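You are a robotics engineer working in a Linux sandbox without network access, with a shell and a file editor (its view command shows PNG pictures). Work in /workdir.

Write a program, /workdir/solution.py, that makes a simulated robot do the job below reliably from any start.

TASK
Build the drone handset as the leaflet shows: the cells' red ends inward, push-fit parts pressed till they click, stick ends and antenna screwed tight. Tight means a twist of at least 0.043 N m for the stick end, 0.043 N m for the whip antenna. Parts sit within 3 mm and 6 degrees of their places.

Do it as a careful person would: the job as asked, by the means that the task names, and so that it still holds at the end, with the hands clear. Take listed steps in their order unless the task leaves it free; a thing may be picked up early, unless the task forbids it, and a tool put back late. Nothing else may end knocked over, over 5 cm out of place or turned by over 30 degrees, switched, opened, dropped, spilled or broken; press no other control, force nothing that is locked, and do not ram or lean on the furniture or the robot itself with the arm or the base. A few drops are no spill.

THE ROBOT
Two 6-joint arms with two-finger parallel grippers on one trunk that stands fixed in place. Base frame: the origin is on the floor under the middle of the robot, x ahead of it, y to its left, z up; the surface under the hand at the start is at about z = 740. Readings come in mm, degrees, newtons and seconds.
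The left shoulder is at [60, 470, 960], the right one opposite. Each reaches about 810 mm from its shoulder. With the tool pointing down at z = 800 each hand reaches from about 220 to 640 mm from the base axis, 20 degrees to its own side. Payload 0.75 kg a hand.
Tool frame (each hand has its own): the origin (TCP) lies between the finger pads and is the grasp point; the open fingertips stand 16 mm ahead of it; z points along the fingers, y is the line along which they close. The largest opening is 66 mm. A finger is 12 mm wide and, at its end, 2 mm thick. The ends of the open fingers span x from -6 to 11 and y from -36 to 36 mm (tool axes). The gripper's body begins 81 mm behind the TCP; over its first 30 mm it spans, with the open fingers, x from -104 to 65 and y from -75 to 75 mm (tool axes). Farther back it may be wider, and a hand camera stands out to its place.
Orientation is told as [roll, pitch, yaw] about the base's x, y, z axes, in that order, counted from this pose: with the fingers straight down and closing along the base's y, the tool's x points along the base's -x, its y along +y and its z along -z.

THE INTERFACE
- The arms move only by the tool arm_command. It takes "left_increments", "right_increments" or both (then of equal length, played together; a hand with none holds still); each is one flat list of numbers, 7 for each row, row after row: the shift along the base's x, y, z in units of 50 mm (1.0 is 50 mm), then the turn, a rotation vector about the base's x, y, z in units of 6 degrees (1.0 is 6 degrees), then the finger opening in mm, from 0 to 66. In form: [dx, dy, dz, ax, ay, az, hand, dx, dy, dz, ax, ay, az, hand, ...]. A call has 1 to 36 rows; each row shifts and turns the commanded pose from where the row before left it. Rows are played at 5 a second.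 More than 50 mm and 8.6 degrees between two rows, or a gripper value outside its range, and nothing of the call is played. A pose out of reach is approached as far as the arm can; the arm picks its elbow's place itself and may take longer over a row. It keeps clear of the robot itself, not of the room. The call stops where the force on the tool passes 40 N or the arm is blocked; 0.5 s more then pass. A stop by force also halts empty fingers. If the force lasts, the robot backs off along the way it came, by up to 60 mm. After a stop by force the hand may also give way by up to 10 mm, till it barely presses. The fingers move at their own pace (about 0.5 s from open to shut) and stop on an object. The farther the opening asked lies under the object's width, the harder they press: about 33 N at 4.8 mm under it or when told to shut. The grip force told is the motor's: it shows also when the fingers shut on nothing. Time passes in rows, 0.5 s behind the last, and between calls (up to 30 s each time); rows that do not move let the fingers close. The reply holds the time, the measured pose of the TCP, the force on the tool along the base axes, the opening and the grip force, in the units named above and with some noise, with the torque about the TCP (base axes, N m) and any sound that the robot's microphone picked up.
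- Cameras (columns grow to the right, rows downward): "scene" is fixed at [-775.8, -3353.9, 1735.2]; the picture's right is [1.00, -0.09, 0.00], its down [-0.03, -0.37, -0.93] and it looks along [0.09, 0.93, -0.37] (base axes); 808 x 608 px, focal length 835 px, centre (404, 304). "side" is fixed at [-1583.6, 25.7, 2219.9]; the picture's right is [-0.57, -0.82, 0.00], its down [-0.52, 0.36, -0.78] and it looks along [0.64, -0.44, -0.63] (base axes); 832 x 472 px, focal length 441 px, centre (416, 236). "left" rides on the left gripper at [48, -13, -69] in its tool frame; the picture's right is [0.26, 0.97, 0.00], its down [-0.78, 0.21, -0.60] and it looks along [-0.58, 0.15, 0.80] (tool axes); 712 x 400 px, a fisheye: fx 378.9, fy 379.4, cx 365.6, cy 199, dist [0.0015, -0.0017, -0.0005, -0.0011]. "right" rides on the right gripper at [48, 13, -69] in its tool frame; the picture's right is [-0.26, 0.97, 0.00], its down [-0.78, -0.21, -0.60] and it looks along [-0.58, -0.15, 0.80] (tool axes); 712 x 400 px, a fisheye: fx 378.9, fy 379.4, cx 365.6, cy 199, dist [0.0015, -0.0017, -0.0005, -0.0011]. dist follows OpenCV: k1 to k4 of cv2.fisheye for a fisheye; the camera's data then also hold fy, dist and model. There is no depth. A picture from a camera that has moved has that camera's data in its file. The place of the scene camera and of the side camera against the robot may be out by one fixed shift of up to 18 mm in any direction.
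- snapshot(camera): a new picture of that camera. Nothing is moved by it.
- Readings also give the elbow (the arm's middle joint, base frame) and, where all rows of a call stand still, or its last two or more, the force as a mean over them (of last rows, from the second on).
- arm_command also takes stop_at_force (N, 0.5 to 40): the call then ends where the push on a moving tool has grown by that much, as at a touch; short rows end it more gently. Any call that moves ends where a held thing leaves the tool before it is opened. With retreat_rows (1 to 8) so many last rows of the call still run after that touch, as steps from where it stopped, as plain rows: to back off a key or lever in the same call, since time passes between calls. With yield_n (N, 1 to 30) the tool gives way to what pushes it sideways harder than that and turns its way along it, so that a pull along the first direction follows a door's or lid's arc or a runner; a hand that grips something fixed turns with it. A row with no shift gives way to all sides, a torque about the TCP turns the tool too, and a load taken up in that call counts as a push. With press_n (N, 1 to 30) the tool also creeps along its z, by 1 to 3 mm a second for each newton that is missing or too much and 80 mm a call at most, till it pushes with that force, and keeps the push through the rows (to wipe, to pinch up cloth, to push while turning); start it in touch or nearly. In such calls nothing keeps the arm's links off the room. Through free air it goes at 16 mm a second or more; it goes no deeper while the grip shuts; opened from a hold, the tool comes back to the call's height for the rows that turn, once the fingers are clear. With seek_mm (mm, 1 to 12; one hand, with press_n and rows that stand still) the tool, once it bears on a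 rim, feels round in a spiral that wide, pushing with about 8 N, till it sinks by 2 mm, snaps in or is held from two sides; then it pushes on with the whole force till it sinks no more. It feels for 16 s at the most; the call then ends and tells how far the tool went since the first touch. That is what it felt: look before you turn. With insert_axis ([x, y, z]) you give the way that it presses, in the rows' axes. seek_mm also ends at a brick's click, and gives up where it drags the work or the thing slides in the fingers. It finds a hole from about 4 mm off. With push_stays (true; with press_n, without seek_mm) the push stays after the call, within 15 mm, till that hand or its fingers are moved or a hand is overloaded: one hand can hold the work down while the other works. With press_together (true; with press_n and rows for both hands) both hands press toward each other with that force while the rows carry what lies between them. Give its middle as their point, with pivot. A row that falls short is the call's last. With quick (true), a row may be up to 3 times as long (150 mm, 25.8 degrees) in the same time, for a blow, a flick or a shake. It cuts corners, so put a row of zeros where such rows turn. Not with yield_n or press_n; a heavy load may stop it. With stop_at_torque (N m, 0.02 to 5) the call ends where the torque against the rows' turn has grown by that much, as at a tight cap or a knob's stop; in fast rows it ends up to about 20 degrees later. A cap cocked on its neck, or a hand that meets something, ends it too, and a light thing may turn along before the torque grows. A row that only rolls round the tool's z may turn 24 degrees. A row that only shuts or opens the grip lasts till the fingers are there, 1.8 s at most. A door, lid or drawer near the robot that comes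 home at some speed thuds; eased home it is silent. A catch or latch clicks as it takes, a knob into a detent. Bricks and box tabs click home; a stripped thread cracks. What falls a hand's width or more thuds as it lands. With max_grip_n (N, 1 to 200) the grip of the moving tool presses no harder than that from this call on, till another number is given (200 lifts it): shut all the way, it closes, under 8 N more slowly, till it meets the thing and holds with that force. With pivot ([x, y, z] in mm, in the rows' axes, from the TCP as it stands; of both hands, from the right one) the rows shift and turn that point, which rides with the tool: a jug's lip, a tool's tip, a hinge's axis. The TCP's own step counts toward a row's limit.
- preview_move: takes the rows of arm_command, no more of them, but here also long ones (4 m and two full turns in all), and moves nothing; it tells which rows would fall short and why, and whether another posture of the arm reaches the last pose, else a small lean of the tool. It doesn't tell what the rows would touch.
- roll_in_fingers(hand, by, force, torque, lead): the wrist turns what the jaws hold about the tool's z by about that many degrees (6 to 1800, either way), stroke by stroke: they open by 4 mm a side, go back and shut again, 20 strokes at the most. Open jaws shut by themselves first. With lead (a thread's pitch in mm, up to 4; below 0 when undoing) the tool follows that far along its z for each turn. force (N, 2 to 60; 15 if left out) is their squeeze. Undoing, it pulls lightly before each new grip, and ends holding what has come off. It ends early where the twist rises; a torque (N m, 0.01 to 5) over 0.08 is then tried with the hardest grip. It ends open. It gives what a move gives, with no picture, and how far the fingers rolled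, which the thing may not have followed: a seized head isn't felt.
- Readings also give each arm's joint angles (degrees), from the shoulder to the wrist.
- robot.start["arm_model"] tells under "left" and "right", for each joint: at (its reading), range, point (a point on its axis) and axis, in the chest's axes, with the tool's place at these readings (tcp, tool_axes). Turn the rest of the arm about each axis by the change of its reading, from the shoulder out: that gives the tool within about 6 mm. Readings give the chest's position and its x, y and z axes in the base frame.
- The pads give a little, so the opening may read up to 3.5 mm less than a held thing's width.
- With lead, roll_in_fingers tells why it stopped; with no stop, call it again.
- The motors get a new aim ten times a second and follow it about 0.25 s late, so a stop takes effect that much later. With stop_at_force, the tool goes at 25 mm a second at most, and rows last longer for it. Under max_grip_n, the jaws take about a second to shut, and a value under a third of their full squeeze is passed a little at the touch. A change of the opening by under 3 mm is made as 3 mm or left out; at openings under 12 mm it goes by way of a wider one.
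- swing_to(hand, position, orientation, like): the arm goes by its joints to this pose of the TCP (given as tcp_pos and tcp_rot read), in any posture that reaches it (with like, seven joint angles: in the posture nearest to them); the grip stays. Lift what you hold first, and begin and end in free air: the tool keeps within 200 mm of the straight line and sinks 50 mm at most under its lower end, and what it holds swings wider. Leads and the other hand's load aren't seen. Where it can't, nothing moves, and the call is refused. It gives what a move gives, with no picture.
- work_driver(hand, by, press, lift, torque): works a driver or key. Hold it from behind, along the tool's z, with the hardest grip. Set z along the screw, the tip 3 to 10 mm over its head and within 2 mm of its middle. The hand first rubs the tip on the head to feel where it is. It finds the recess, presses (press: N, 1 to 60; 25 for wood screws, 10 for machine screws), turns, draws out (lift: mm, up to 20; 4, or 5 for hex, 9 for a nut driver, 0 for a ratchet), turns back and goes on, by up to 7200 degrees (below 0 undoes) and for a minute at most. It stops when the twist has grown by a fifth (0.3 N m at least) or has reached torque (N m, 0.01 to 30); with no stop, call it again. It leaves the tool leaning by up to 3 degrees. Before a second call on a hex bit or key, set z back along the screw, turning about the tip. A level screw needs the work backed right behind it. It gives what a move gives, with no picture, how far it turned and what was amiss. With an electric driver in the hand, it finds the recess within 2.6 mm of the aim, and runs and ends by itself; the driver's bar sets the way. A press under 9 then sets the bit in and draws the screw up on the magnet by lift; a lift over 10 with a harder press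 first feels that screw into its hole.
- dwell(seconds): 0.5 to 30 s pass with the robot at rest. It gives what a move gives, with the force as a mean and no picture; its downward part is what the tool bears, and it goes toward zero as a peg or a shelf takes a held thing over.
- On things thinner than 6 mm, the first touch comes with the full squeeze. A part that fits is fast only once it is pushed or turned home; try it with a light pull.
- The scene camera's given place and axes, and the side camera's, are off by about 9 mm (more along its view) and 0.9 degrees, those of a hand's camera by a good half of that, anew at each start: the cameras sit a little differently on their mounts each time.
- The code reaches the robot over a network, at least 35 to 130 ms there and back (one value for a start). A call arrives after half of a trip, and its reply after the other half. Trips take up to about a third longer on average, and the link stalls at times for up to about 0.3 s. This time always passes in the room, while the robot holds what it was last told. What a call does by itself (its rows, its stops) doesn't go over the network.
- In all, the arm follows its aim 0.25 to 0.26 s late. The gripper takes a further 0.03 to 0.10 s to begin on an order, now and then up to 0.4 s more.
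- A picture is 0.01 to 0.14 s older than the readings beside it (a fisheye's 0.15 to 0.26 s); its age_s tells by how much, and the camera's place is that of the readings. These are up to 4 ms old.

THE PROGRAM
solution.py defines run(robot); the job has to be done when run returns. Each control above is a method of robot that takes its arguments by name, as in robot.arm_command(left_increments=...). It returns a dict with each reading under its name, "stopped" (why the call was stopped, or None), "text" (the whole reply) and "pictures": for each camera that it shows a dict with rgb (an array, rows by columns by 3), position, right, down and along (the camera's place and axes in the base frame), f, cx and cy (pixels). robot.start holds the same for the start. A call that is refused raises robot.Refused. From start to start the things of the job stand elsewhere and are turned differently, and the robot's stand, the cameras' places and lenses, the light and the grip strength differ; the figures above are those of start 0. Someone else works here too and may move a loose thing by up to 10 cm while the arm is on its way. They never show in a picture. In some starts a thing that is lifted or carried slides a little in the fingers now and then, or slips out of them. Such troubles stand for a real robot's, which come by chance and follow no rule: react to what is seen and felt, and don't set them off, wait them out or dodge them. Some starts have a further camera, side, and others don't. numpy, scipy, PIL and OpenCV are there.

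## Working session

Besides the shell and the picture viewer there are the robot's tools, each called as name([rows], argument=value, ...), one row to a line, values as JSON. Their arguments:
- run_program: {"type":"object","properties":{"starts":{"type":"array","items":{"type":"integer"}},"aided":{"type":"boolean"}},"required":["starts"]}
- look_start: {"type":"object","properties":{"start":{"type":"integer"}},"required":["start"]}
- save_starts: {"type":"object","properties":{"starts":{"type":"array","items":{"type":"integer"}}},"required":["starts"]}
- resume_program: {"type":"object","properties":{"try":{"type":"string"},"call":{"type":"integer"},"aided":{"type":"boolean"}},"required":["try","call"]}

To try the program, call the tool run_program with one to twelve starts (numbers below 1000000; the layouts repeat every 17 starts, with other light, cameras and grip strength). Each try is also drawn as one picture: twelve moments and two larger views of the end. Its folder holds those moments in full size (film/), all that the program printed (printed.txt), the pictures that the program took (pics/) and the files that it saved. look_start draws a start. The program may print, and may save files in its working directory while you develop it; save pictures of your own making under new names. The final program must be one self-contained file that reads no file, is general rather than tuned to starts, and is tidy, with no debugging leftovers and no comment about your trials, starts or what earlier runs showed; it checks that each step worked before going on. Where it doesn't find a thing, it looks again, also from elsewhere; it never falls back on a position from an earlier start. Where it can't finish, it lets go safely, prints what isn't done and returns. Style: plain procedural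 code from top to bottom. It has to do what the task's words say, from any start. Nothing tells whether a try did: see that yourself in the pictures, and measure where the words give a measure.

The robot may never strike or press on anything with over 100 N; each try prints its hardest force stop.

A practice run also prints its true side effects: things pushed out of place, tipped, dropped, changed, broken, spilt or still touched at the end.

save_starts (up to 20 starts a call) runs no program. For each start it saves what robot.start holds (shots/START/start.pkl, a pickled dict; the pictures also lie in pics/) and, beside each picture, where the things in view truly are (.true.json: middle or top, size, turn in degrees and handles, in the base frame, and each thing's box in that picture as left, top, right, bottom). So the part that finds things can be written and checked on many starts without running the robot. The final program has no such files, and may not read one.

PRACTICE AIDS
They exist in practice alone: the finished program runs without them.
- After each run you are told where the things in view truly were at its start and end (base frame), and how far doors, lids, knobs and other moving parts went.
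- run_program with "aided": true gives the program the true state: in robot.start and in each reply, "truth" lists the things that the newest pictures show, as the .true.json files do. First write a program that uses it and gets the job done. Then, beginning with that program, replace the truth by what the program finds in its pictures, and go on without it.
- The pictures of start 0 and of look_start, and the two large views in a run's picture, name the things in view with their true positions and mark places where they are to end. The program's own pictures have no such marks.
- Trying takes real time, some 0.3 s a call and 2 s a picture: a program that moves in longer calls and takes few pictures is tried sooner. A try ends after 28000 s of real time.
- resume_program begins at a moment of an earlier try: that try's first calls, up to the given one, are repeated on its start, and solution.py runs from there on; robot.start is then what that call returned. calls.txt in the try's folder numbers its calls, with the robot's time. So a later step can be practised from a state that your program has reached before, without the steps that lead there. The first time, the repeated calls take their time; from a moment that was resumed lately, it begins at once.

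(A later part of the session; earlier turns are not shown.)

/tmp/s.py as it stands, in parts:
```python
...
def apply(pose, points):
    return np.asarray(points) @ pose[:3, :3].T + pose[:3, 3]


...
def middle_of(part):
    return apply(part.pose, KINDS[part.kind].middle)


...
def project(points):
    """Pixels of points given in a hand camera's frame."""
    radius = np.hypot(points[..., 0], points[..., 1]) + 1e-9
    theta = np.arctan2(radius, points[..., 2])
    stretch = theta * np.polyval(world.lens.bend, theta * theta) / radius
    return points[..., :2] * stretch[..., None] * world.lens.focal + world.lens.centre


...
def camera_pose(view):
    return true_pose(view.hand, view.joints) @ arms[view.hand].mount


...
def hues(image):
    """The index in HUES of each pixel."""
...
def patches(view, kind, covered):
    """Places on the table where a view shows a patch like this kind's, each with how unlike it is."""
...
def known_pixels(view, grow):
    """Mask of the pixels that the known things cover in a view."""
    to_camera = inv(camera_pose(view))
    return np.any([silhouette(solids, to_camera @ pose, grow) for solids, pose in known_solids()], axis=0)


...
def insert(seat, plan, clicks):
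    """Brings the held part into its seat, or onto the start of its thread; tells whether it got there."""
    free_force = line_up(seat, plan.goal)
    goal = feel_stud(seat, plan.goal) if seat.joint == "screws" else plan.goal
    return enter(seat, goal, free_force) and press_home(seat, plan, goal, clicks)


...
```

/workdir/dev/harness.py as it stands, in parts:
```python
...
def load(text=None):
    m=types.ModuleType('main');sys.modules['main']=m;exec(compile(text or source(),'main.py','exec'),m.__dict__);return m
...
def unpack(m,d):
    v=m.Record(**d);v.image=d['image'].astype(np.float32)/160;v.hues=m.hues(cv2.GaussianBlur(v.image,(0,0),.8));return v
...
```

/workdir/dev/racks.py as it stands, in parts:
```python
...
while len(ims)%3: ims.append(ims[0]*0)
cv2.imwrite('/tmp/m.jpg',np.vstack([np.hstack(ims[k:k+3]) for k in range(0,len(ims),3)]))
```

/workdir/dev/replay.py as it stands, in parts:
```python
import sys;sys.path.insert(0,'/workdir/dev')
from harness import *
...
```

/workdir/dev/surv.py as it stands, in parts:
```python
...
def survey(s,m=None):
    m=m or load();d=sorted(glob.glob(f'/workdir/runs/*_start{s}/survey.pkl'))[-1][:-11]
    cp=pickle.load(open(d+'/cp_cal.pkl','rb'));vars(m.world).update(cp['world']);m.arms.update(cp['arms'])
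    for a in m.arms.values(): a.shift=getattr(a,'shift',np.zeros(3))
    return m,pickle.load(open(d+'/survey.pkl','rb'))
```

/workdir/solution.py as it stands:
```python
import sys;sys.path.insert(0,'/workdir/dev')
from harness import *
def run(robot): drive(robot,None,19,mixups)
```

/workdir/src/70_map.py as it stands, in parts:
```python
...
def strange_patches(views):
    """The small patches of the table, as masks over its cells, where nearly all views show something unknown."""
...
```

run_program(starts=[200,201,202,203,204,205,206,207,208,209], aided=true)

```text
start 200: the program ran to its end; ended at 2223 s after 1270 calls; force stops 0; side effects: none; picture: runs/047_start200/film.png
truly, at the start (base frame, mm): main board middle [310.0, 429.0, 746.0], turned 22.0 degrees; round speaker middle [288.0, -42.0, 745.0], turned -45.0 degrees; round cell middle [367.0, -27.0, 749.0], turned 22.0 degrees; stick gimbal middle [433.0, 367.0, 763.0], turned 76.0 degrees; round cell middle [283.0, 287.0, 749.0], turned -84.0 degrees; stick gimbal middle [343.0, 324.0, 763.0], turned -26.0 degrees; radio module middle [364.0, -182.0, 747.0], turned -85.0 degrees; cooling fan middle [523.0, -187.0, 744.0], turned 140.0 degrees; display middle [344.0, -88.0, 750.0], turned 132.0 degrees; stick end middle [299.0, 194.0, 746.0], turned -143.0 degrees; trim knob middle [340.0, 138.0, 747.0], turned -14.0 degrees; stick end middle [588.0, 285.0, 746.0], turned -136.0 degrees; trim knob middle [348.0, 267.0, 747.0], turned 94.0 degrees; toggle switch middle [444.0, -219.0, 747.0], turned 57.0 degrees; toggle switch middle [617.0, 244.0, 747.0], turned 177.0 degrees; toggle switch middle [564.0, -189.0, 747.0], turned -52.0 degrees
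truly, at the end (base frame, mm): main board middle [471.0, 217.0, 752.0], turned -91.0 degrees; stick gimbal middle [469.0, 272.0, 769.0], turned -2.0 degrees; stick gimbal middle [467.0, 162.0, 769.0], turned -2.0 degrees; display middle [455.0, 218.0, 765.0], turned -91.0 degrees; stick end middle [469.0, 272.0, 794.0], turned -109.0 degrees; trim knob middle [519.0, 192.0, 784.0], turned -16.0 degrees; stick end middle [467.0, 162.0, 794.0], turned -169.0 degrees; trim knob middle [520.0, 240.0, 784.0], turned 78.0 degrees; toggle switch middle [516.0, 167.0, 770.0], turned 89.0 degrees; toggle switch middle [518.0, 265.0, 770.0], turned -92.0 degrees; toggle switch middle [518.0, 290.0, 770.0], turned -1.0 degrees; toggle switch middle [516.0, 142.0, 770.0], turned -90.0 degrees; handset front shell middle [465.0, 217.0, 774.0], turned -91.0 degrees; whip antenna middle [522.0, 216.0, 815.0], turned -30.0 degrees; boxed motor middle [327.0, -402.0, 758.0], turned -91.0 degrees; brown carton left bottom flap middle [353.0, -550.0, 748.0], turned to 0.0 degrees (shut 90.0, open 0.0)
truly, parts that move: brown carton left bottom flap turns from 90 (shut) to 0 (open) degrees: 0 at the start, 0 to 0 on the way, 0 at the end; brown carton front bottom flap turns from 90 (shut) to 0 (open) degrees: 0 at the start, 0 to 0 on the way, 0 at the end; brown carton left wall turns from 90 (shut) to 0 (open) degrees: 2 at the start, 2 to 2 on the way, 2 at the end
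Trying again: the display is not where it was
A fan is no longer where it was.
A switch is no longer where it was.
Trying again: the switch is not where it was
Trying again: a part slipped out of the fingers
{'swing_to': 102, 'arm_command': 2488, 'snapshot': 460} calls 1270 sim 2223.4 real 3779 fitted 19 [] rss 307 cpu 440

start 201: the program ran to its end; ended at 4854 s after 3036 calls; force stops 20, the hardest at 40 N; side effects: none; picture: runs/047_start201/film.png
truly, at the start (base frame, mm): main board middle [333.0, 507.0, 746.0], turned 125.0 degrees; round speaker middle [320.0, -171.0, 745.0], turned -177.0 degrees; round cell middle [676.0, -279.0, 749.0], turned -88.0 degrees; stick gimbal middle [400.0, 277.0, 763.0], turned -113.0 degrees; round cell middle [313.0, 119.0, 749.0], turned -56.0 degrees; stick gimbal middle [320.0, 308.0, 763.0], turned 2.0 degrees; radio module middle [638.0, 70.0, 747.0], turned -160.0 degrees; cooling fan middle [336.0, -51.0, 744.0], turned 87.0 degrees; display middle [356.0, -260.0, 750.0], turned -101.0 degrees; stick end middle [258.0, -154.0, 746.0], turned -136.0 degrees; trim knob middle [365.0, -311.0, 747.0], turned 53.0 degrees; stick end middle [333.0, 9.0, 746.0], turned 75.0 degrees; trim knob middle [649.0, -161.0, 747.0], turned -126.0 degrees; toggle switch middle [624.0, -299.0, 747.0], turned 56.0 degrees; toggle switch middle [404.0, -181.0, 747.0], turned 2.0 degrees; toggle switch middle [624.0, -57.0, 747.0], turned 43.0 degrees
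truly, at the end (base frame, mm): main board middle [376.0, 144.0, 752.0], turned -100.0 degrees; round speaker middle [320.0, 153.0, 751.0], turned 100.0 degrees; round cell middle [331.0, 206.0, 760.0], turned -100.0 degrees; stick gimbal middle [400.0, 277.0, 763.0], turned -113.0 degrees; round cell middle [313.0, 101.0, 760.0], turned 80.0 degrees; stick gimbal middle [320.0, 308.0, 763.0], turned 2.0 degrees; radio module middle [638.0, 70.0, 747.0], turned -160.0 degrees; cooling fan middle [413.0, 520.0, 744.0], turned 92.0 degrees; display middle [360.0, 147.0, 764.0], turned 80.0 degrees; stick end middle [258.0, -154.0, 746.0], turned -136.0 degrees; trim knob middle [365.0, -311.0, 747.0], turned 53.0 degrees; stick end middle [333.0, 9.0, 746.0], turned 75.0 degrees; trim knob middle [649.0, -161.0, 747.0], turned -126.0 degrees; toggle switch middle [624.0, -299.0, 747.0], turned 56.0 degrees; toggle switch middle [404.0, -181.0, 747.0], turned 2.0 degrees; toggle switch middle [624.0, -57.0, 747.0], turned 43.0 degrees
A switch is no longer where it was.
Trying again: the display is not where it was
A gimbal is no longer where it was.
SKIPPED the radio module could not be fitted
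Trying again: the fan did not go into its place
Trying again: the fan did not go into its place
Trying again: the fan did not go into its place
Trying again: the fan did not go into its place
Trying again: the fan did not go into its place
Trying again: the fan did not go into its place
Trying again: the fan did not go into its place
Trying again: the fan did not go into its place
Trying again: the fan did not go into its place
Trying again: the fan did not go into its place
Trying again: the fan did not go into its place
Trying again: the fan did not go into its place
Trying again: the fan did not go into its place
Trying again: the fan did not go into its place
SKIPPED the fan could not be fitted
Trying again: a part slipped out of the fingers
END RuntimeError('time cap')
{'swing_to': 372, 'arm_command': 6490, 'snapshot': 1192} calls 3036 sim 4854.3 real 9001 fitted 4 [] rss 310 cpu 672

start 202: the program ran to its end; ended at 2254 s after 1360 calls; force stops 0; side effects: none; picture: runs/047_start202/film.png
truly, at the start (base frame, mm): main board middle [332.0, 393.0, 746.0], turned 134.0 degrees; round speaker middle [603.0, -239.0, 745.0], turned 42.0 degrees; round cell middle [426.0, -191.0, 749.0], turned -95.0 degrees; stick gimbal middle [284.0, 23.0, 763.0], turned 119.0 degrees; round cell middle [590.0, 104.0, 749.0], turned 135.0 degrees; stick gimbal middle [344.0, 583.0, 763.0], turned 177.0 degrees; radio module middle [303.0, 150.0, 747.0], turned -84.0 degrees; cooling fan middle [424.0, -5.0, 744.0], turned 93.0 degrees; display middle [557.0, -315.0, 750.0], turned 163.0 degrees; stick end middle [312.0, -122.0, 746.0], turned 114.0 degrees; trim knob middle [687.0, -173.0, 747.0], turned 22.0 degrees; stick end middle [552.0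, 14.0, 746.0], turned 118.0 degrees; trim knob middle [314.0, -170.0, 747.0], turned -35.0 degrees; toggle switch middle [330.0, 91.0, 747.0], turned -178.0 degrees; toggle switch middle [475.0, -325.0, 747.0], turned -160.0 degrees; toggle switch middle [363.0, -164.0, 747.0], turned -110.0 degrees
truly, at the end (base frame, mm): main board middle [448.0, 245.0, 752.0], turned -90.0 degrees; round cell middle [394.0, 298.0, 760.0], turned -90.0 degrees; stick gimbal middle [445.0, 301.0, 769.0], turned 89.0 degrees; round cell middle [394.0, 193.0, 760.0], turned 90.0 degrees; stick gimbal middle [445.0, 190.0, 769.0], turned 179.0 degrees; radio module middle [467.0, 245.0, 761.0], turned -90.0 degrees; cooling fan middle [467.0, 245.0, 768.0], turned 180.0 degrees; display middle [432.0, 245.0, 765.0], turned 90.0 degrees; stick end middle [445.0, 190.0, 794.0], turned -69.0 degrees; trim knob middle [496.0, 269.0, 784.0], turned 36.0 degrees; stick end middle [445.0, 301.0, 794.0], turned 21.0 degrees; trim knob middle [496.0, 221.0, 784.0], turned -66.0 degrees; toggle switch middle [494.0, 171.0, 770.0], turned 90.0 degrees; toggle switch middle [494.0, 319.0, 770.0], turned 180.0 degrees; toggle switch middle [494.0, 196.0, 770.0], turned 0.0 degrees; toggle switch middle [494.0, 294.0, 770.0], turned 180.0 degrees
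A switch is no longer where it was.
Trying again: the radio module is not where it was
Trying again: a part slipped out of the fingers
Trying again: the switch is not where it was
A knob is no longer where it was.
{'swing_to': 94, 'arm_command': 2437, 'snapshot': 448} calls 1360 sim 2253.9 real 3673 fitted 19 [] rss 298 cpu 415

start 203: the program ran to its end; ended at 2268 s after 1343 calls; force stops 0; side effects: none; picture: runs/047_start203/film.png
truly, at the start (base frame, mm): main board middle [358.0, 371.0, 746.0], turned 11.0 degrees; round speaker middle [284.0, 84.0, 745.0], turned -115.0 degrees; round cell middle [356.0, -84.0, 749.0], turned -12.0 degrees; stick gimbal middle [505.0, 391.0, 763.0], turned 23.0 degrees; round cell middle [601.0, 164.0, 749.0], turned 29.0 degrees; stick gimbal middle [352.0, 554.0, 763.0], turned -15.0 degrees; radio module middle [337.0, 176.0, 747.0], turned 49.0 degrees; cooling fan middle [369.0, 85.0, 744.0], turned -15.0 degrees; display middle [322.0, -172.0, 750.0], turned -72.0 degrees; stick end middle [400.0, -12.0, 750.0], turned -137.0 degrees; trim knob middle [277.0, -87.0, 747.0], turned -115.0 degrees; stick end middle [300.0, 300.0, 746.0], turned 47.0 degrees; trim knob middle [372.0, -134.0, 747.0], turned 85.0 degrees; toggle switch middle [644.0, -82.0, 747.0], turned 48.0 degrees; toggle switch middle [438.0, -148.0, 747.0], turned -121.0 degrees; toggle switch middle [644.0, -140.0, 747.0], turned -55.0 degrees
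truly, at the end (base frame, mm): main board middle [452.0, 224.0, 752.0], turned -93.0 degrees; stick gimbal middle [452.0, 279.0, 769.0], turned -3.0 degrees; stick gimbal middle [447.0, 169.0, 769.0], turned -3.0 degrees; display middle [436.0, 224.0, 765.0], turned -93.0 degrees; stick end middle [447.0, 169.0, 794.0], turned -124.0 degrees; trim knob middle [500.0, 198.0, 784.0], turned 167.0 degrees; stick end middle [452.0, 279.0, 794.0], turned 35.0 degrees; trim knob middle [502.0, 245.0, 784.0], turned 74.0 degrees; toggle switch middle [495.0, 148.0, 770.0], turned -4.0 degrees; toggle switch middle [501.0, 271.0, 770.0], turned 87.0 degrees; toggle switch middle [502.0, 296.0, 770.0], turned 177.0 degrees; toggle switch middle [496.0, 173.0, 770.0], turned -2.0 degrees; handset front shell middle [447.0, 224.0, 774.0], turned -93.0 degrees; whip antenna middle [504.0, 221.0, 815.0], turned -98.0 degrees; boxed motor middle [327.0, -402.0, 758.0], turned -91.0 degrees; brown carton left bottom flap middle [353.0, -550.0, 748.0], turned to 0.0 degrees (shut 90.0, open 0.0)
truly, parts that move: brown carton left bottom flap turns from 90 (shut) to 0 (open) degrees: 0 at the start, 0 to 0 on the way, 0 at the end; brown carton front bottom flap turns from 90 (shut) to 0 (open) degrees: 0 at the start, 0 to 0 on the way, 0 at the end; brown carton left wall turns from 90 (shut) to 0 (open) degrees: 2 at the start, 2 to 2 on the way, 2 at the end
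Trying again: the stick end was not seen twice in the same place
A switch is no longer where it was.
A switch is no longer where it was.
Trying again: the cell is not where it was
Trying again: the stick end came down on something
Trying again: a part slipped out of the fingers
{'swing_to': 105, 'arm_command': 2585, 'snapshot': 487} calls 1343 sim 2268.2 real 3887 fitted 19 [] rss 300 cpu 415

start 204: the program ran to its end; ended at 2259 s after 1379 calls; force stops 0; side effects: none; picture: runs/047_start204/film.png
truly, at the start (base frame, mm): main board middle [421.0, 426.0, 746.0], turned 0.0 degrees; round speaker middle [618.0, -272.0, 745.0], turned 94.0 degrees; round cell middle [297.0, 37.0, 749.0], turned -15.0 degrees; stick gimbal middle [301.0, 244.0, 763.0], turned 25.0 degrees; round cell middle [418.0, -312.0, 749.0], turned -152.0 degrees; stick gimbal middle [453.0, 294.0, 763.0], turned 137.0 degrees; radio module middle [348.0, -215.0, 747.0], turned 148.0 degrees; cooling fan middle [309.0, -163.0, 744.0], turned 69.0 degrees; display middle [315.0, 105.0, 750.0], turned -74.0 degrees; stick end middle [469.0, -6.0, 746.0], turned 66.0 degrees; trim knob middle [276.0, -219.0, 747.0], turned -139.0 degrees; stick end middle [531.0, -123.0, 746.0], turned 154.0 degrees; trim knob middle [587.0, 44.0, 747.0], turned -115.0 degrees; toggle switch middle [369.0, -132.0, 747.0], turned -133.0 degrees; toggle switch middle [427.0, -168.0, 747.0], turned 70.0 degrees; toggle switch middle [544.0, 263.0, 747.0], turned 115.0 degrees
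truly, at the end (base frame, mm): main board middle [433.0, 143.0, 752.0], turned -90.0 degrees; round cell middle [379.0, 89.0, 760.0], turned 90.0 degrees; stick gimbal middle [429.0, 198.0, 769.0], turned 0.0 degrees; round cell middle [379.0, 195.0, 760.0], turned -90.0 degrees; stick gimbal middle [430.0, 88.0, 769.0], turned 90.0 degrees; display middle [417.0, 143.0, 765.0], turned -90.0 degrees; stick end middle [430.0, 88.0, 794.0], turned 59.0 degrees; trim knob middle [481.0, 119.0, 784.0], turned -35.0 degrees; stick end middle [429.0, 198.0, 794.0], turned -131.0 degrees; trim knob middle [480.0, 167.0, 784.0], turned -161.0 degrees; toggle switch middle [479.0, 69.0, 770.0], turned -91.0 degrees; toggle switch middle [478.0, 192.0, 770.0], turned 0.0 degrees; toggle switch middle [478.0, 94.0, 770.0], turned -180.0 degrees; toggle switch middle [478.0, 217.0, 770.0], turned 0.0 degrees; handset front shell middle [427.0, 143.0, 774.0], turned -90.0 degrees; whip antenna middle [484.0, 143.0, 815.0], turned -108.0 degrees
A stick end is no longer where it was.
A switch is no longer where it was.
A knob is no longer where it was.
Trying again: a part slipped out of the fingers
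Trying again: a part slipped out of the fingers
{'swing_to': 102, 'arm_command': 2624, 'snapshot': 474} calls 1379 sim 2258.6 real 3873 fitted 19 [] rss 309 cpu 398

start 205: the program ran to its end; ended at 2127 s after 1345 calls; force stops 0; side effects: none; picture: runs/047_start205/film.png
truly, at the start (base frame, mm): main board middle [374.0, 482.0, 746.0], turned -11.0 degrees; round speaker middle [691.0, -284.0, 745.0], turned -31.0 degrees; round cell middle [380.0, 150.0, 749.0], turned 60.0 degrees; stick gimbal middle [480.0, 434.0, 763.0], turned 31.0 degrees; round cell middle [409.0, -235.0, 757.0], turned -108.0 degrees; stick gimbal middle [389.0, 286.0, 763.0], turned -8.0 degrees; radio module middle [364.0, 47.0, 747.0], turned 93.0 degrees; cooling fan middle [405.0, -241.0, 744.0], turned -25.0 degrees; display middle [466.0, -227.0, 750.0], turned 55.0 degrees; stick end middle [470.0, -329.0, 746.0], turned -44.0 degrees; trim knob middle [682.0, -120.0, 747.0], turned -171.0 degrees; stick end middle [730.0, -230.0, 746.0], turned 10.0 degrees; trim knob middle [570.0, -338.0, 747.0], turned -154.0 degrees; toggle switch middle [652.0, -38.0, 747.0], turned -156.0 degrees; toggle switch middle [425.0, -69.0, 747.0], turned 103.0 degrees; toggle switch middle [642.0, 55.0, 747.0], turned -148.0 degrees
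truly, at the end (base frame, mm): main board middle [448.0, 249.0, 752.0], turned -90.0 degrees; stick gimbal middle [445.0, 304.0, 769.0], turned -1.0 degrees; round cell middle [394.0, 302.0, 760.0], turned -91.0 degrees; stick gimbal middle [445.0, 194.0, 769.0], turned -90.0 degrees; display middle [432.0, 249.0, 765.0], turned -90.0 degrees; stick end middle [445.0, 194.0, 794.0], turned 131.0 degrees; trim knob middle [496.0, 273.0, 784.0], turned -81.0 degrees; stick end middle [445.0, 304.0, 794.0], turned 26.0 degrees; trim knob middle [496.0, 225.0, 784.0], turned -155.0 degrees; toggle switch middle [494.0, 298.0, 770.0], turned -90.0 degrees; toggle switch middle [494.0, 200.0, 770.0], turned 180.0 degrees; toggle switch middle [494.0, 323.0, 770.0], turned 180.0 degrees; toggle switch middle [494.0, 175.0, 770.0], turned 89.0 degrees; handset front shell middle [442.0, 249.0, 774.0], turned -91.0 degrees; whip antenna middle [499.0, 249.0, 815.0], turned -77.0 degrees; boxed camera middle [380.0, -468.0, 756.0], turned -90.0 degrees
A radio module is no longer where it was.
A display is no longer where it was.
Trying again: the switch came down on something
Trying again: a part slipped out of the fingers
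{'swing_to': 88, 'arm_command': 2322, 'snapshot': 451} calls 1345 sim 2126.9 real 3449 fitted 19 [] rss 298 cpu 311

start 206: the program ran to its end; ended at 2298 s after 1382 calls; force stops 0; side effects: none; picture: runs/047_start206/film.png
truly, at the start (base frame, mm): main board middle [467.0, 473.0, 746.0], turned 71.0 degrees; round speaker middle [476.0, -357.0, 745.0], turned 165.0 degrees; round cell middle [383.0, 69.0, 749.0], turned 57.0 degrees; stick gimbal middle [356.0, 218.0, 763.0], turned 19.0 degrees; round cell middle [349.0, 146.0, 749.0], turned -35.0 degrees; stick gimbal middle [346.0, 317.0, 763.0], turned -111.0 degrees; radio module middle [476.0, -269.0, 747.0], turned -142.0 degrees; cooling fan middle [330.0, -189.0, 744.0], turned -83.0 degrees; display middle [707.0, -261.0, 750.0], turned -75.0 degrees; stick end middle [403.0, 128.0, 746.0], turned 148.0 degrees; trim knob middle [465.0, -80.0, 747.0], turned 51.0 degrees; stick end middle [579.0, -229.0, 746.0], turned -14.0 degrees; trim knob middle [415.0, -293.0, 747.0], turned -52.0 degrees; toggle switch middle [335.0, -177.0, 756.0], turned 97.0 degrees; toggle switch middle [326.0, -87.0, 747.0], turned -116.0 degrees; toggle switch middle [407.0, -150.0, 747.0], turned -35.0 degrees
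truly, at the end (base frame, mm): main board middle [492.0, 314.0, 752.0], turned -91.0 degrees; stick gimbal middle [491.0, 369.0, 769.0], turned -1.0 degrees; round cell middle [439.0, 367.0, 760.0], turned -90.0 degrees; stick gimbal middle [489.0, 259.0, 769.0], turned -91.0 degrees; display middle [476.0, 314.0, 765.0], turned 89.0 degrees; stick end middle [489.0, 259.0, 794.0], turned -96.0 degrees; trim knob middle [540.0, 289.0, 784.0], turned 20.0 degrees; stick end middle [491.0, 369.0, 794.0], turned -63.0 degrees; trim knob middle [541.0, 337.0, 784.0], turned -67.0 degrees; toggle switch middle [538.0, 239.0, 770.0], turned -91.0 degrees; toggle switch middle [539.0, 362.0, 770.0], turned 90.0 degrees; toggle switch middle [538.0, 264.0, 770.0], turned 89.0 degrees; toggle switch middle [540.0, 387.0, 770.0], turned -1.0 degrees; handset front shell middle [487.0, 314.0, 774.0], turned -91.0 degrees; whip antenna middle [544.0, 313.0, 815.0], turned -77.0 degrees; boxed camera middle [380.0, -468.0, 756.0], turned -90.0 degrees
Trying again: the display is not where it was
Trying again: a part slipped out of the fingers
A gimbal is no longer where it was.
A cell is no longer where it was.
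A stick end is no longer where it was.
Trying again: the speaker is not where it was
{'swing_to': 101, 'arm_command': 2652, 'snapshot': 448} calls 1382 sim 2297.7 real 3892 fitted 19 [] rss 312 cpu 411

start 207: the program ran to its end; ended at 2280 s after 1414 calls; force stops 0; side effects: none; picture: runs/047_start207/film.png
truly, at the start (base frame, mm): main board middle [524.0, 270.0, 746.0], turned -48.0 degrees; round speaker middle [349.0, 50.0, 745.0], turned -91.0 degrees; round cell middle [380.0, -221.0, 749.0], turned 117.0 degrees; stick gimbal middle [425.0, 231.0, 763.0], turned -72.0 degrees; round cell middle [633.0, 156.0, 749.0], turned 107.0 degrees; stick gimbal middle [329.0, 276.0, 763.0], turned 9.0 degrees; radio module middle [561.0, 141.0, 747.0], turned -80.0 degrees; cooling fan middle [435.0, -203.0, 744.0], turned -134.0 degrees; display middle [269.0, -131.0, 750.0], turned -78.0 degrees; trim knob middle [455.0, -312.0, 747.0], turned -44.0 degrees; stick end middle [360.0, 16.0, 746.0], turned 83.0 degrees; trim knob middle [347.0, -300.0, 747.0], turned 57.0 degrees; toggle switch middle [564.0, 86.0, 747.0], turned 44.0 degrees; toggle switch middle [680.0, -275.0, 747.0], turned -87.0 degrees; toggle switch middle [591.0, 34.0, 747.0], turned 167.0 degrees; toggle switch middle [481.0, -364.0, 747.0], turned 34.0 degrees
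truly, at the end (base frame, mm): main board middle [381.0, 88.0, 752.0], turned -91.0 degrees; round cell middle [328.0, 142.0, 760.0], turned -90.0 degrees; stick gimbal middle [377.0, 34.0, 769.0], turned -92.0 degrees; round cell middle [327.0, 36.0, 760.0], turned 89.0 degrees; stick gimbal middle [379.0, 143.0, 769.0], turned -1.0 degrees; display middle [365.0, 88.0, 765.0], turned 89.0 degrees; stick end middle [379.0, 143.0, 794.0], turned 35.0 degrees; trim knob middle [429.0, 112.0, 784.0], turned 45.0 degrees; stick end middle [377.0, 34.0, 794.0], turned -14.0 degrees; trim knob middle [429.0, 64.0, 784.0], turned 26.0 degrees; toggle switch middle [426.0, 14.0, 770.0], turned -1.0 degrees; toggle switch middle [428.0, 162.0, 770.0], turned -1.0 degrees; toggle switch middle [426.0, 39.0, 770.0], turned 0.0 degrees; toggle switch middle [428.0, 137.0, 770.0], turned -91.0 degrees; handset front shell middle [375.0, 89.0, 774.0], turned -91.0 degrees; whip antenna middle [432.0, 88.0, 815.0], turned -102.0 degrees
A gimbal is no longer where it was.
A main board is no longer where it was.
A display is no longer where it was.
Trying again: a part slipped out of the fingers
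{'swing_to': 95, 'arm_command': 2637, 'snapshot': 455} calls 1414 sim 2279.8 real 3938 fitted 19 [] rss 318 cpu 432

start 208: the program ran to its end; ended at 2706 s after 1538 calls; force stops 0; side effects: none; picture: runs/047_start208/film.png
truly, at the start (base frame, mm): main board middle [309.0, 141.0, 746.0], turned -148.0 degrees; round speaker middle [282.0, -304.0, 745.0], turned -131.0 degrees; round cell middle [281.0, -244.0, 749.0], turned 95.0 degrees; stick gimbal middle [622.0, 26.0, 763.0], turned 6.0 degrees; round cell middle [401.0, -232.0, 749.0], turned -39.0 degrees; stick gimbal middle [335.0, 303.0, 763.0], turned -79.0 degrees; radio module middle [338.0, -330.0, 747.0], turned -172.0 degrees; cooling fan middle [334.0, -275.0, 744.0], turned -140.0 degrees; display middle [422.0, -374.0, 750.0], turned 82.0 degrees; stick end middle [348.0, -201.0, 746.0], turned 75.0 degrees; trim knob middle [510.0, -346.0, 747.0], turned -69.0 degrees; stick end middle [604.0, -30.0, 746.0], turned -166.0 degrees; trim knob middle [663.0, -138.0, 747.0], turned 139.0 degrees; toggle switch middle [600.0, -358.0, 747.0], turned -154.0 degrees; toggle switch middle [270.0, -151.0, 747.0], turned -35.0 degrees; toggle switch middle [716.0, -183.0, 747.0], turned -152.0 degrees
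truly, at the end (base frame, mm): main board middle [461.0, 195.0, 752.0], turned -90.0 degrees; stick gimbal middle [458.0, 249.0, 769.0], turned 179.0 degrees; round cell middle [406.0, 142.0, 760.0], turned 90.0 degrees; stick gimbal middle [458.0, 139.0, 769.0], turned -91.0 degrees; display middle [445.0, 195.0, 765.0], turned -90.0 degrees; stick end middle [458.0, 139.0, 794.0], turned 15.0 degrees; trim knob middle [509.0, 170.0, 784.0], turned -86.0 degrees; stick end middle [458.0, 249.0, 794.0], turned 138.0 degrees; trim knob middle [509.0, 218.0, 784.0], turned -178.0 degrees; toggle switch middle [507.0, 243.0, 770.0], turned 90.0 degrees; toggle switch middle [506.0, 120.0, 770.0], turned 180.0 degrees; toggle switch middle [508.0, 268.0, 770.0], turned 90.0 degrees; toggle switch middle [507.0, 145.0, 770.0], turned 180.0 degrees; handset front shell middle [455.0, 194.0, 774.0], turned -91.0 degrees; whip antenna middle [512.0, 194.0, 815.0], turned -102.0 degrees; boxed camera middle [330.0, -468.0, 756.0], turned -90.0 degrees
Trying again: the stick end is not where it was
Trying again: the display is not where it was
Trying again: the switch is not where it was
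Trying again: the switch is not where it was
Trying again: a part slipped out of the fingers
{'swing_to': 102, 'arm_command': 2906, 'snapshot': 513} calls 1538 sim 2706.2 real 4445 fitted 19 [] rss 309 cpu 590

start 209: the program ran to its end; ended at 2235 s after 1339 calls; force stops 0; side effects: none; picture: runs/047_start209/film.png
truly, at the start (base frame, mm): main board middle [590.0, 298.0, 746.0], turned -3.0 degrees; round speaker middle [407.0, -189.0, 745.0], turned -96.0 degrees; round cell middle [629.0, -75.0, 749.0], turned -95.0 degrees; stick gimbal middle [398.0, 409.0, 763.0], turned -99.0 degrees; round cell middle [599.0, 76.0, 749.0], turned 87.0 degrees; stick gimbal middle [327.0, 201.0, 763.0], turned -180.0 degrees; radio module middle [393.0, -2.0, 747.0], turned 92.0 degrees; cooling fan middle [426.0, -275.0, 744.0], turned -91.0 degrees; display middle [489.0, -300.0, 750.0], turned -114.0 degrees; stick end middle [261.0, -212.0, 746.0], turned -167.0 degrees; trim knob middle [281.0, -27.0, 747.0], turned -73.0 degrees; stick end middle [573.0, 11.0, 746.0], turned 35.0 degrees; trim knob middle [316.0, -197.0, 747.0], turned -172.0 degrees; toggle switch middle [336.0, 26.0, 747.0], turned -178.0 degrees; toggle switch middle [556.0, -288.0, 747.0], turned 97.0 degrees; toggle switch middle [327.0, 71.0, 747.0], turned 151.0 degrees
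truly, at the end (base frame, mm): main board middle [472.0, 203.0, 752.0], turned -91.0 degrees; round cell middle [419.0, 257.0, 760.0], turned -91.0 degrees; stick gimbal middle [470.0, 258.0, 769.0], turned 178.0 degrees; round cell middle [416.0, 151.0, 760.0], turned 89.0 degrees; stick gimbal middle [468.0, 148.0, 769.0], turned -92.0 degrees; display middle [456.0, 204.0, 765.0], turned 89.0 degrees; stick end middle [470.0, 258.0, 794.0], turned -81.0 degrees; trim knob middle [519.0, 178.0, 784.0], turned -105.0 degrees; stick end middle [468.0, 148.0, 794.0], turned 172.0 degrees; trim knob middle [520.0, 226.0, 784.0], turned 172.0 degrees; toggle switch middle [516.0, 128.0, 770.0], turned 178.0 degrees; toggle switch middle [519.0, 276.0, 770.0], turned -2.0 degrees; toggle switch middle [517.0, 153.0, 770.0], turned 89.0 degrees; toggle switch middle [519.0, 251.0, 770.0], turned 89.0 degrees; handset front shell middle [466.0, 203.0, 774.0], turned -91.0 degrees; whip antenna middle [523.0, 202.0, 815.0], turned -104.0 degrees
A main board is no longer where it was.
A switch is no longer where it was.
Trying again: a part slipped out of the fingers
Trying again: the gimbal is not where it was
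{'swing_to': 97, 'arm_command': 2564, 'snapshot': 440} calls 1339 sim 2234.8 real 3822 fitted 19 [] rss 297 cpu 428
```

```bash
cd /workdir && cp builds/sol_046.py solution.py; C=220 ./ts 047_start201 0 420 | grep -v "# strange" | head -90
```

```text
[2] # drops {6: 'shell'}
[104] # handset 18 0.58 1245.61 [0.1 0.1 0 0.1 -0.4 0.2]
[104] # stayed [0 0 0 0.1 -0.4 0 ]
[104] CHECKPOINT cal
[104] # bore 1 0.98 1.01
[104] # bore 1 0.9 1.01
[104] # bore 1 0.76 1.02
[104] # bore 1 0.96 1.0
[104] # bore 1 0.79 1.03
[104] # bore 1 0.68 1.04
[104] # bore 1 0.74 1.05
[104] # bore 1 0.66 1.06
[104] # bore 1 0.66 1.05
[104] # MIXUP switch [411.77 -179.87 746.43] -> [381.21 -207.1 746.43]
[104] # MIXUP display [356.03 -258.89 751.43] -> [427.33 -219.85 739.43]
[104] # MIXUP gimbal [319.74 307.76 755.43] -> [359.29 342.75 739.43]
[104] # parts [('antenna',0.8,np.False_)] missing ['radio module']
[104] CHECKPOINT stock
[112] # handset 18 0.58 1281.2 [0.1 0.2 0 0.3 0.3 0.2]
[121] # handset 18 0.57 1289.34 [-0.2 0.2 0.2 0.6 -0.1 0.3]
[121] CHECKPOINT shell
[121] # SEAT 0 main board real 496
[123] # close main board 0.73 0.67 [-0.1 -0.2 0 1 -1.6 2 ] TRUE 333 507 740 125 0
[127] # gripped [0.4 -0.4 -0.1 1.1 0.7 -0.1] 42.8 43.9
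[129] # lengths 600.64 0.76 [0.77,0.76,0.76,0.25,0.27,0.31]
[129] # hand main board 0.76 [0 0.3 0.2 0.7 -0.1 -2 ] TRUE 334 507 771 124 0
[131] # handset 5 0.63 483.5 [0.2 -0.1 0.1 0.1 0.5 0.1]
[131] # lengths 598.08 0.77 [0.78,0.78,0.77,0.21,0.22,0.23]
[131] # work main board 0.77 [0 0 0 0.2 0 -0.1] TRUE 426 138 791 -90 0
[133] # handset 5 0.64 856.63 [0.1 0 0 -0.1 -0.1 -0.3]
[133] # lengths 600.11 0.73 [0.73,0.73,0.73,0.28,0.15,0.11]
[133] # work main board 0.73 [0 -0.1 0.1 0 0 0 ] TRUE 427 138 759 -90 0
[138] # handset 5 0.64 872.59 [0 0 0 -0.1 0 0.3]
[138] # lengths 601.75 0.7 [0.7,0.7,0.7,0.27,0.14,0.1]
[138] # work main board 0.7 [0 -0.2 0 0 0 0 ] TRUE 428 137 753 -90 0
[141] # pressed 6 0 3.23
[142] # pressed 6 0 0.0
[143] # home 0 0 [-0.6 0.7 0 0.3 0.5 0.3]
[147] # handset 5 0.6 1531.7 [-0.3 0 0.2 0.2 0.3 -0.1]
[147] # done main board 0.71 [0.4 -0.2 -0.2 0.1 0.1 0.4] TRUE 427 138 746 -90 0
[147] # SEAT 1 display real 550
[153] # PRINT A switch is no longer where it was.
[156] # close display 0.01 -0.88 [0 0 -71.3 -15.5 11.2 0 ] TRUE 356 -260 740 -101 0
[156] # PRINT Trying again: the display is not where it was
[156] # TROUBLE the display is not where it was
[162] # stray display [(0.85,0.37),(0.84,0.38),(0.82,0.39)] [354.9 -259.9 751.4] [0 0 1.] True TRUE 356 -260 740 -101 0
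[168] # stray display [(0.75,0.49),(0.76,0.48),(0.76,0.48)] [356.2 -259.6 751.4] [0 0 1.] True TRUE 356 -260 740 -101 0
[178] # close display 0.83 0.51 [0.4 -0.1 0.3 0.1 0 1.5] TRUE 356 -260 740 -101 0
[182] # gripped [0 0.1 0 1.4 -0.5 1.4] 36.7 38.0
[184] # lengths 291.23 0.77 [0.77,0.77,0.23,0.15,0.05,0.51]
[184] # hand display 0.77 [0.2 -1 -0.1 -1.1 -0.1 -0.3] TRUE 357 -259 771 -100 0
[187] # pressed 3 -inf 2.96
[188] # pressed 3 -inf -0.1
[189] # placed [0.7 0.2 -0.2 0.4 4.7 0 ]
[194] # close display 0.89 0.7 [-0.1 0 0 -0.7 -1.2 0 ] TRUE 400 -5 740 140 0
[199] # gripped [0 -0.1 0.1 1.5 0.1 1.6] 24.8 26.1
[201] # lengths 317.64 0.68 [0.34,0.68,0.6,0.24,0.36,0.36]
[201] # hand display 0.68 [0 -0.2 0.3 0.4 0 -0.2] TRUE 399 -6 769 140 0
[203] # handset 5 0.51 1095.17 [-0.6 0 -0.3 -0.6 -0.2 0 ]
[203] # lengths 314.27 0.78 [0.66,0.8,0.8,0.27,0.31,0.53]
[203] # work display 0.78 [0.1 -0.1 -0.1 -0.2 0 0.4] TRUE 412 136 789 91 0
[205] # handset 5 0.52 1279.53 [0.1 0.1 0.2 -0.2 0.2 0.4]
[205] # lengths 313.45 0.82 [0.65,0.83,0.83,0.25,0.34,0.42]
[205] # work display 0.82 [0.1 -0.2 -0.1 -0.1 0 0.2] TRUE 410 137 762 90 0
[208] # pressed 6 0 0.6
[209] # pressed 13 0 0.1
[210] # pressed 19 1 1.0
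[211] # home 0 1 [-0.2 -0.6 -0.4 0.7 0.7 -0.5]
[213] # SEAT 2 radio module real 781
[269] # PRINT A gimbal is no longer where it was.
```

```bash
cd /workdir && grep -h "# stayed" runs/047_*/trace.txt; grep -h "MIXUP\|BELIEVED\|FORCED\|# drops" runs/047_*/trace.txt | cut -c1-120
```

```text
[100] # stayed [ 0.   0.  -0.1 -0.1  0.   0. ]
[104] # stayed [ 0.   0.   0.   0.1 -0.4  0. ]
[106] # stayed [ 0.   0.   0.   0.1 -0.   0. ]
[100] # stayed [ 0.   0.  -0.1 -0.1 -0.1  0. ]
[106] # stayed [ 0.   0.  -0.   0.1  0.2  0. ]
[96] # stayed [ 0.   0.  -0.1  0.   0.1  0. ]
[96] # stayed [ 0.   0.  -0.1  0.1 -0.   0. ]
[104] # stayed [0.  0.  0.  0.3 0.  0. ]
[104] # stayed [ 0.   0.   0.  -0.2 -0.2  0. ]
[106] # stayed [ 0.   0.   0.  -0.1 -0.2  0. ]
[2] # drops {16: 'table'}
[100] # MIXUP display [344.24 -89.35 751.76] -> [ 341.25 -126.73  739.76]
[100] # MIXUP switch [ 556.47 -194.68  746.76] -> [ 468.26 -200.01  746.76]
[100] # MIXUP fan [ 522.09 -187.95  744.76] -> [ 552.9  -130.64  739.76]
[772] # FORCED DROP table
[2] # drops {6: 'shell'}
[104] # MIXUP switch [ 411.77 -179.87  746.43] -> [ 381.21 -207.1   746.43]
[104] # MIXUP display [ 356.03 -258.89  751.43] -> [ 427.33 -219.85  739.43]
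[104] # MIXUP gimbal [319.74 307.76 755.43] -> [359.29 342.75 739.43]
[2866] # FORCED DROP shell
[2] # drops {7: 'shell'}
[106] # MIXUP knob [ 313.06 -169.96  747.99] -> [ 358.72 -221.81  739.99]
[106] # MIXUP switch [321.15  90.85 746.99] -> [314.23  41.43 746.99]
[106] # MIXUP switch [ 359.76 -171.37  746.99] -> [ 384.19 -212.81  746.99]
[429] # FORCED DROP shell
[2] # drops {17: 'shell'}
[100] # MIXUP switch [ 647.49 -146.54  747.13] -> [ 619.88 -206.86  747.13]
[100] # MIXUP switch [ 431.75 -154.87  747.13] -> [ 410.15 -202.23  747.13]
[100] # MIXUP cell [599.68 162.6  748.77] -> [622.42 138.81 739.77]
[1041] # FORCED DROP shell
[2] # drops {11: 'shell'}
[106] # MIXUP switch [ 362.48 -138.74  746.71] -> [ 362.13 -193.58  746.71]
[106] # MIXUP stick end [468.01  -6.13 745.98] -> [530.55 -14.48 745.98]
[106] # MIXUP knob [ 275.35 -219.18  747.71] -> [ 315.59 -207.84  739.71]
[695] # FORCED DROP shell
[2] # drops {17: 'table'}
[96] # MIXUP display [ 464.77 -226.08  752.07] -> [ 424.51 -292.63  740.07]
[96] # MIXUP radio module [363.84  45.83 746.07] -> [352.05  82.84 740.07]
[1040] # FORCED DROP table
[2] # drops {4: 'table'}
[96] # MIXUP speaker [ 475.57 -356.28  746.  ] -> [ 501.26 -293.13  740.  ]
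[96] # MIXUP display [ 705.36 -260.5   752.  ] -> [ 643.29 -330.43  740.  ]
[96] # MIXUP gimbal [356.14 216.13 756.  ] -> [317.52 242.12 740.  ]
[352] # FORCED DROP table
[2] # drops {9: 'table'}
[104] # MIXUP display [ 267.84 -130.34  751.35] -> [ 299.71 -162.36  739.35]
[104] # MIXUP gimbal [329.03 275.06 755.35] -> [347.96 249.92 739.35]
[104] # MIXUP main board [521.85 269.03 746.35] -> [534.43 223.87 739.35]
[622] # FORCED DROP table
[2] # drops {9: 'table'}
[104] # MIXUP switch [ 592.09 -361.77  746.03] -> [ 587.36 -304.65  746.03]
[104] # MIXUP stick end [604.4  -30.1  745.31] -> [514.02 -50.8  745.31]
[104] # MIXUP display [ 421.24 -373.55  751.03] -> [ 450.79 -361.04  739.03]
[701] # FORCED DROP table
[2] # drops {2: 'table'}
[106] # MIXUP main board [588.28 297.2  746.36] -> [628.17 296.13 739.36]
[106] # MIXUP switch [326.32  25.33 746.36] -> [326.92 103.83 746.36]
[106] # MIXUP gimbal [398.59 407.62 755.36] -> [381.64 340.19 739.36]
[203] # FORCED DROP table
```

```bash
cd /workdir && C=240 ./ts 047_start201 213 760 | head -50; cat > /tmp/r.py <<'E'
import sys;sys.path.insert(0,'/workdir/dev')
from harness import *
m=load();m.debug=lambda *a:None
d=pickle.load(open('/workdir/runs/047_start201/cp_done1.pkl','rb'));vars(m.world).update(d['world']);m.arms.update(d['arms']);w=m.world
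views=[unpack(m,x) for x in pickle.load(open('/workdir/runs/047_start201/survey.pkl','rb'))]
P=np.array([638,70,745.]);ims=[]
pal=np.array([(0,0,255),(0,200,0),(255,0,0),(0,255,255),(0,0,0),(0,90,160),(150,200,200),(255,255,255),(128,128,128),(255,0,255)],np.uint8)
for v in views:
    c=m.apply(m.inv(m.camera_pose(v)),P);u=m.project(c).round().astype(int)
    if 45<u[0]<667 and 45<u[1]<355 and np.linalg.norm(c)<480:
        s=np.s_[u[1]-45:u[1]+45,u[0]-45:u[0]+45]
        a=np.vstack([(255*v.image[s][::-1,::-1,::-1].clip(0,1)).astype(np.uint8),pal[v.hues[s][::-1,::-1]]]);ims.append(cv2.resize(a,None,fx=2.5,fy=2.5,interpolation=0))
        print(v.hand,round(np.linalg.norm(c)),v.image[u[1],u[0]],[(round(float(x[0]),2),x[1].round()) for x in m.patches(v,'radio module',m.known_pixels(v,3)) if np.linalg.norm(x[1]-P)<40])
cv2.imwrite('/tmp/m.jpg',np.hstack(ims[:7]))
print([(m.CELLS[p].mean(0).round(),4*p.sum()) for p in m.strange_patches(views)])
E
python3 /tmp/r.py; grep -n '"radio module"' -A5 src/20_models.py; grep -n "GREY\b.*=\|STEEL.*=" src/20_models.py | head -3
```

```text
[213] # SEAT 2 radio module real 781
[269] # PRINT A gimbal is no longer where it was.
[269] # strange [354.8 -378.2] 920 48.0
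[269] # strange [702.7 -99.5] 132 0.0
[325] # strange [333.4 -387 ] 3352 48.0
[325] # strange [700.4 -141.7] 152 0.0
[325] # strange [720.7 -6.2] 3988 0.0
[325] # strange [732 240.] 104 0.0
[381] # strange [332.8 -384.4] 2956 48.0
[381] # strange [718.9 -35.7] 228 0.0
[437] # strange [332.9 -388.7] 3472 48.0
[437] # strange [698.7 -151.1] 212 0.0
[493] # strange [335 -388.8] 3756 48.0
[493] # strange [701.5 -127.3] 392 0.0
[493] # strange [706.2 -86.8] 240 0.0
[549] # strange [353.9 -378.5] 996 48.0
[549] # strange [704.1 -98.9] 120 0.0
[605] # strange [333.1 -387.3] 3332 48.0
[605] # strange [720.2 -16.4] 4492 0.0
[605] # strange [732 241.8] 104 0.0
[605] # strange [733.5 208.5] 80 0.0
[661] # strange [333.7 -384.6] 3088 48.0
[661] # strange [718.8 -35.8] 172 0.0
[717] # strange [332.9 -388.7] 3472 48.0
[717] # strange [698.4 -151.2] 128 0.0
[717] # strange [703.1 -94.8] 652 0.0
right 386 [0.43 0.41 0.35] []
right 451 [0.04 0.04 0.01] []
right 379 [0.51 0.48 0.38] []
right 338 [0.46 0.44 0.38] []
left 361 [0.09 0.07 0.04] []
left 475 [0.07 0.04 0.01] []
left 396 [0.04 0.03 0.01] []
left 339 [0.5  0.48 0.43] [(1.51, array([640.,  65., 744.]))]
left 306 [0.46 0.44 0.39] []
[(array([333., 506.]), np.int64(3392)), (array([319., 306.]), np.int64(2088)), (array([ 337., -388.]), np.int64(3660)), (array([ 360., -264.]), np.int64(692)), (array([ 702., -117.]), np.int64(400)), (array([707., -54.]), np.int64(140)), (array([719., -42.]), np.int64(120))]
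154:    "radio module": [box(0, 0, 28, 24, 0, 10, STEEL)] + [rod(*p, 1, 10, 13.6, GOLD) for p in quadrants(8.1, 8.1)],
155-    "fan": [box(0, 0, 22.6, 22.6, 0, 8, (0.16, 0.16, 0.16)), rod(0, 0, 4.1, 8, 8.1, CHARCOAL)],
156-    "cell": moved([rod(0, 0, 8.6, -32.2, 20.4, (0.15, 0.6, 0.28)), rod(0, 0, 8.6, 20.4, 32.1, RED)],
157-                  frame((0, 0, 9), 90 * Y)),
158-    "speaker": [rod(0, 0, 13, 0, 10.9, STEEL), rod(0, 0, 11.4, 10.9, 11, BLACK)],
159-    "switch": [box(0, 0, 13.7, 13.7, 0, 22.6, YELLOW), box(0, 0, 14, 14, 22.6, 25.3, STEEL),
4:BLACK, CHARCOAL, GREY, WHITE = (0.12, 0.11, 0.1), (0.3, 0.32, 0.35), (0.38, 0.39, 0.42), (0.85, 0.84, 0.8)
5:STEEL, GOLD, YELLOW, RED = (0.55, 0.54, 0.51), (0.72, 0.58, 0.22), (0.8, 0.58, 0.05), (0.65, 0.08, 0.06)
```

View /tmp/m.jpg

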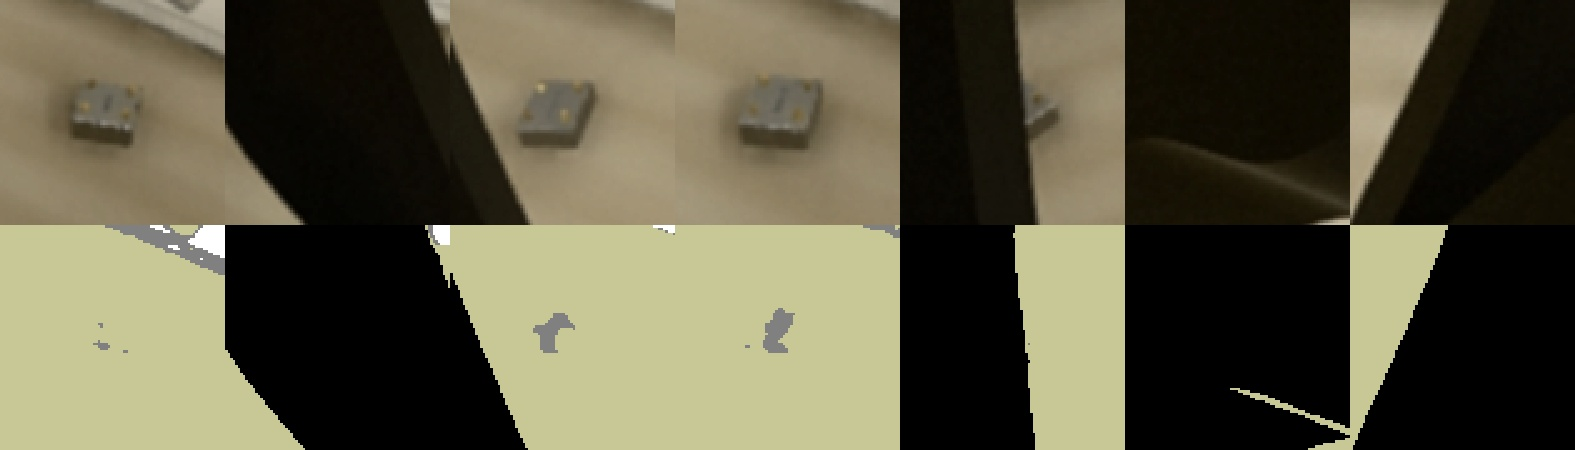

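```bash
cd /workdir && cat > /tmp/r2.py <<'E'
import sys;sys.path.insert(0,'/workdir/dev')
from harness import *
m=load();m.debug=lambda *a:None
for cp in ('stock','shell','done0','done1','done2'):
    d=pickle.load(open(f'/workdir/runs/047_start201/cp_{cp}.pkl','rb'))
    print(cp,[(m.middle_of(p),round(p.merit,2),p.flat) for p in d['world']['parts'] if p.kind=='radio module'])
for f in sorted(glob.glob('/workdir/runs/04[3-7]*/cp_stock.pkl')):
    d=pickle.load(open(f,'rb'));P=d['world']['parts']
    print(f[14:26],[round(float(p.merit),2) for p in P if p.kind=='radio module'],[(p.kind[:5],round(float(p.merit),2)) for p in P if p.merit<.5],len(P))
E
python3 /tmp/r2.py; grep -c "" /dev/null; grep -h "# parts" runs/047_*/trace.txt
```

```text
stock []
shell [(array([800.25,  56.01, 745.43]), np.float64(0.55), np.True_)]
done0 [(array([800.25,  56.01, 745.43]), np.float64(0.55), np.True_)]
done1 [(array([800.25,  56.01, 745.43]), np.float64(0.55), np.True_)]
done2 [(array([800.25,  56.01, 745.43]), np.float64(0.55), np.True_)]
043_start10/ [0.54] [] 19
043_start11/ [0.45] [('radio', 0.45)] 19
043_start12/ [0.55] [('cell', 0.41)] 19
043_start13/ [0.6] [] 19
043_start6/c [0.61] [] 19
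043_start7/c [0.58] [('switc', 0.48)] 19
043_start8/c [0.57] [] 19
043_start9/c [0.48] [('radio', 0.48)] 19
044_start10/ [0.53] [] 19
044_start11/ [0.39] [('radio', 0.39)] 19
044_start14/ [0.38] [('switc', 0.49), ('radio', 0.38)] 19
044_start15/ [0.57] [] 18
044_start16/ [0.48] [('radio', 0.48)] 19
044_start6/c [0.61] [] 19
044_start8/c [0.55] [('stick', 0.36)] 19
044_start9/c [0.47] [('radio', 0.47)] 19
045_start17/ [0.68] [] 19
045_start18/ [0.65] [] 18
045_start19/ [0.6] [] 19
045_start20/ [0.51] [] 19
045_start21/ [0.5] [('radio', 0.5)] 19
045_start22/ [0.6] [] 19
045_start23/ [0.59] [] 19
045_start28/ [0.52] [] 19
045_start29/ [0.68] [] 19
045_start30/ [0.62] [] 19
047_start200 [0.65] [] 19
047_start201 [] [] 18
047_start202 [0.5] [] 19
047_start203 [0.5] [('radio', 0.5)] 19
047_start204 [0.66] [] 19
047_start205 [0.7] [] 18
047_start206 [0.67] [] 19
047_start207 [0.6] [] 19
047_start208 [0.45] [('radio', 0.45)] 19
047_start209 [0.59] [] 19
0
[100] # parts [('antenna', 0.78, np.False_)] missing []
[104] # parts [('antenna', 0.8, np.False_)] missing ['radio module']
[106] # parts [('antenna', 0.8, np.False_)] missing []
[100] # parts [('antenna', 0.74, np.False_), ('stick end', 0.55, np.False_), ('radio module', 0.5, np.True_)] missing []
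[106] # parts [('antenna', 0.81, np.False_)] missing []
[96] # parts [('cell', 0.74, np.False_), ('antenna', 0.79, np.False_)] missing ['fan']
[96] # parts [('antenna', 0.81, np.False_), ('switch', 0.58, np.False_)] missing []
[104] # parts [('antenna', 0.79, np.False_)] missing []
[104] # parts [('antenna', 0.75, np.False_), ('radio module', 0.45, np.True_)] missing []
[106] # parts [('antenna', 0.81, np.False_)] missing []
```

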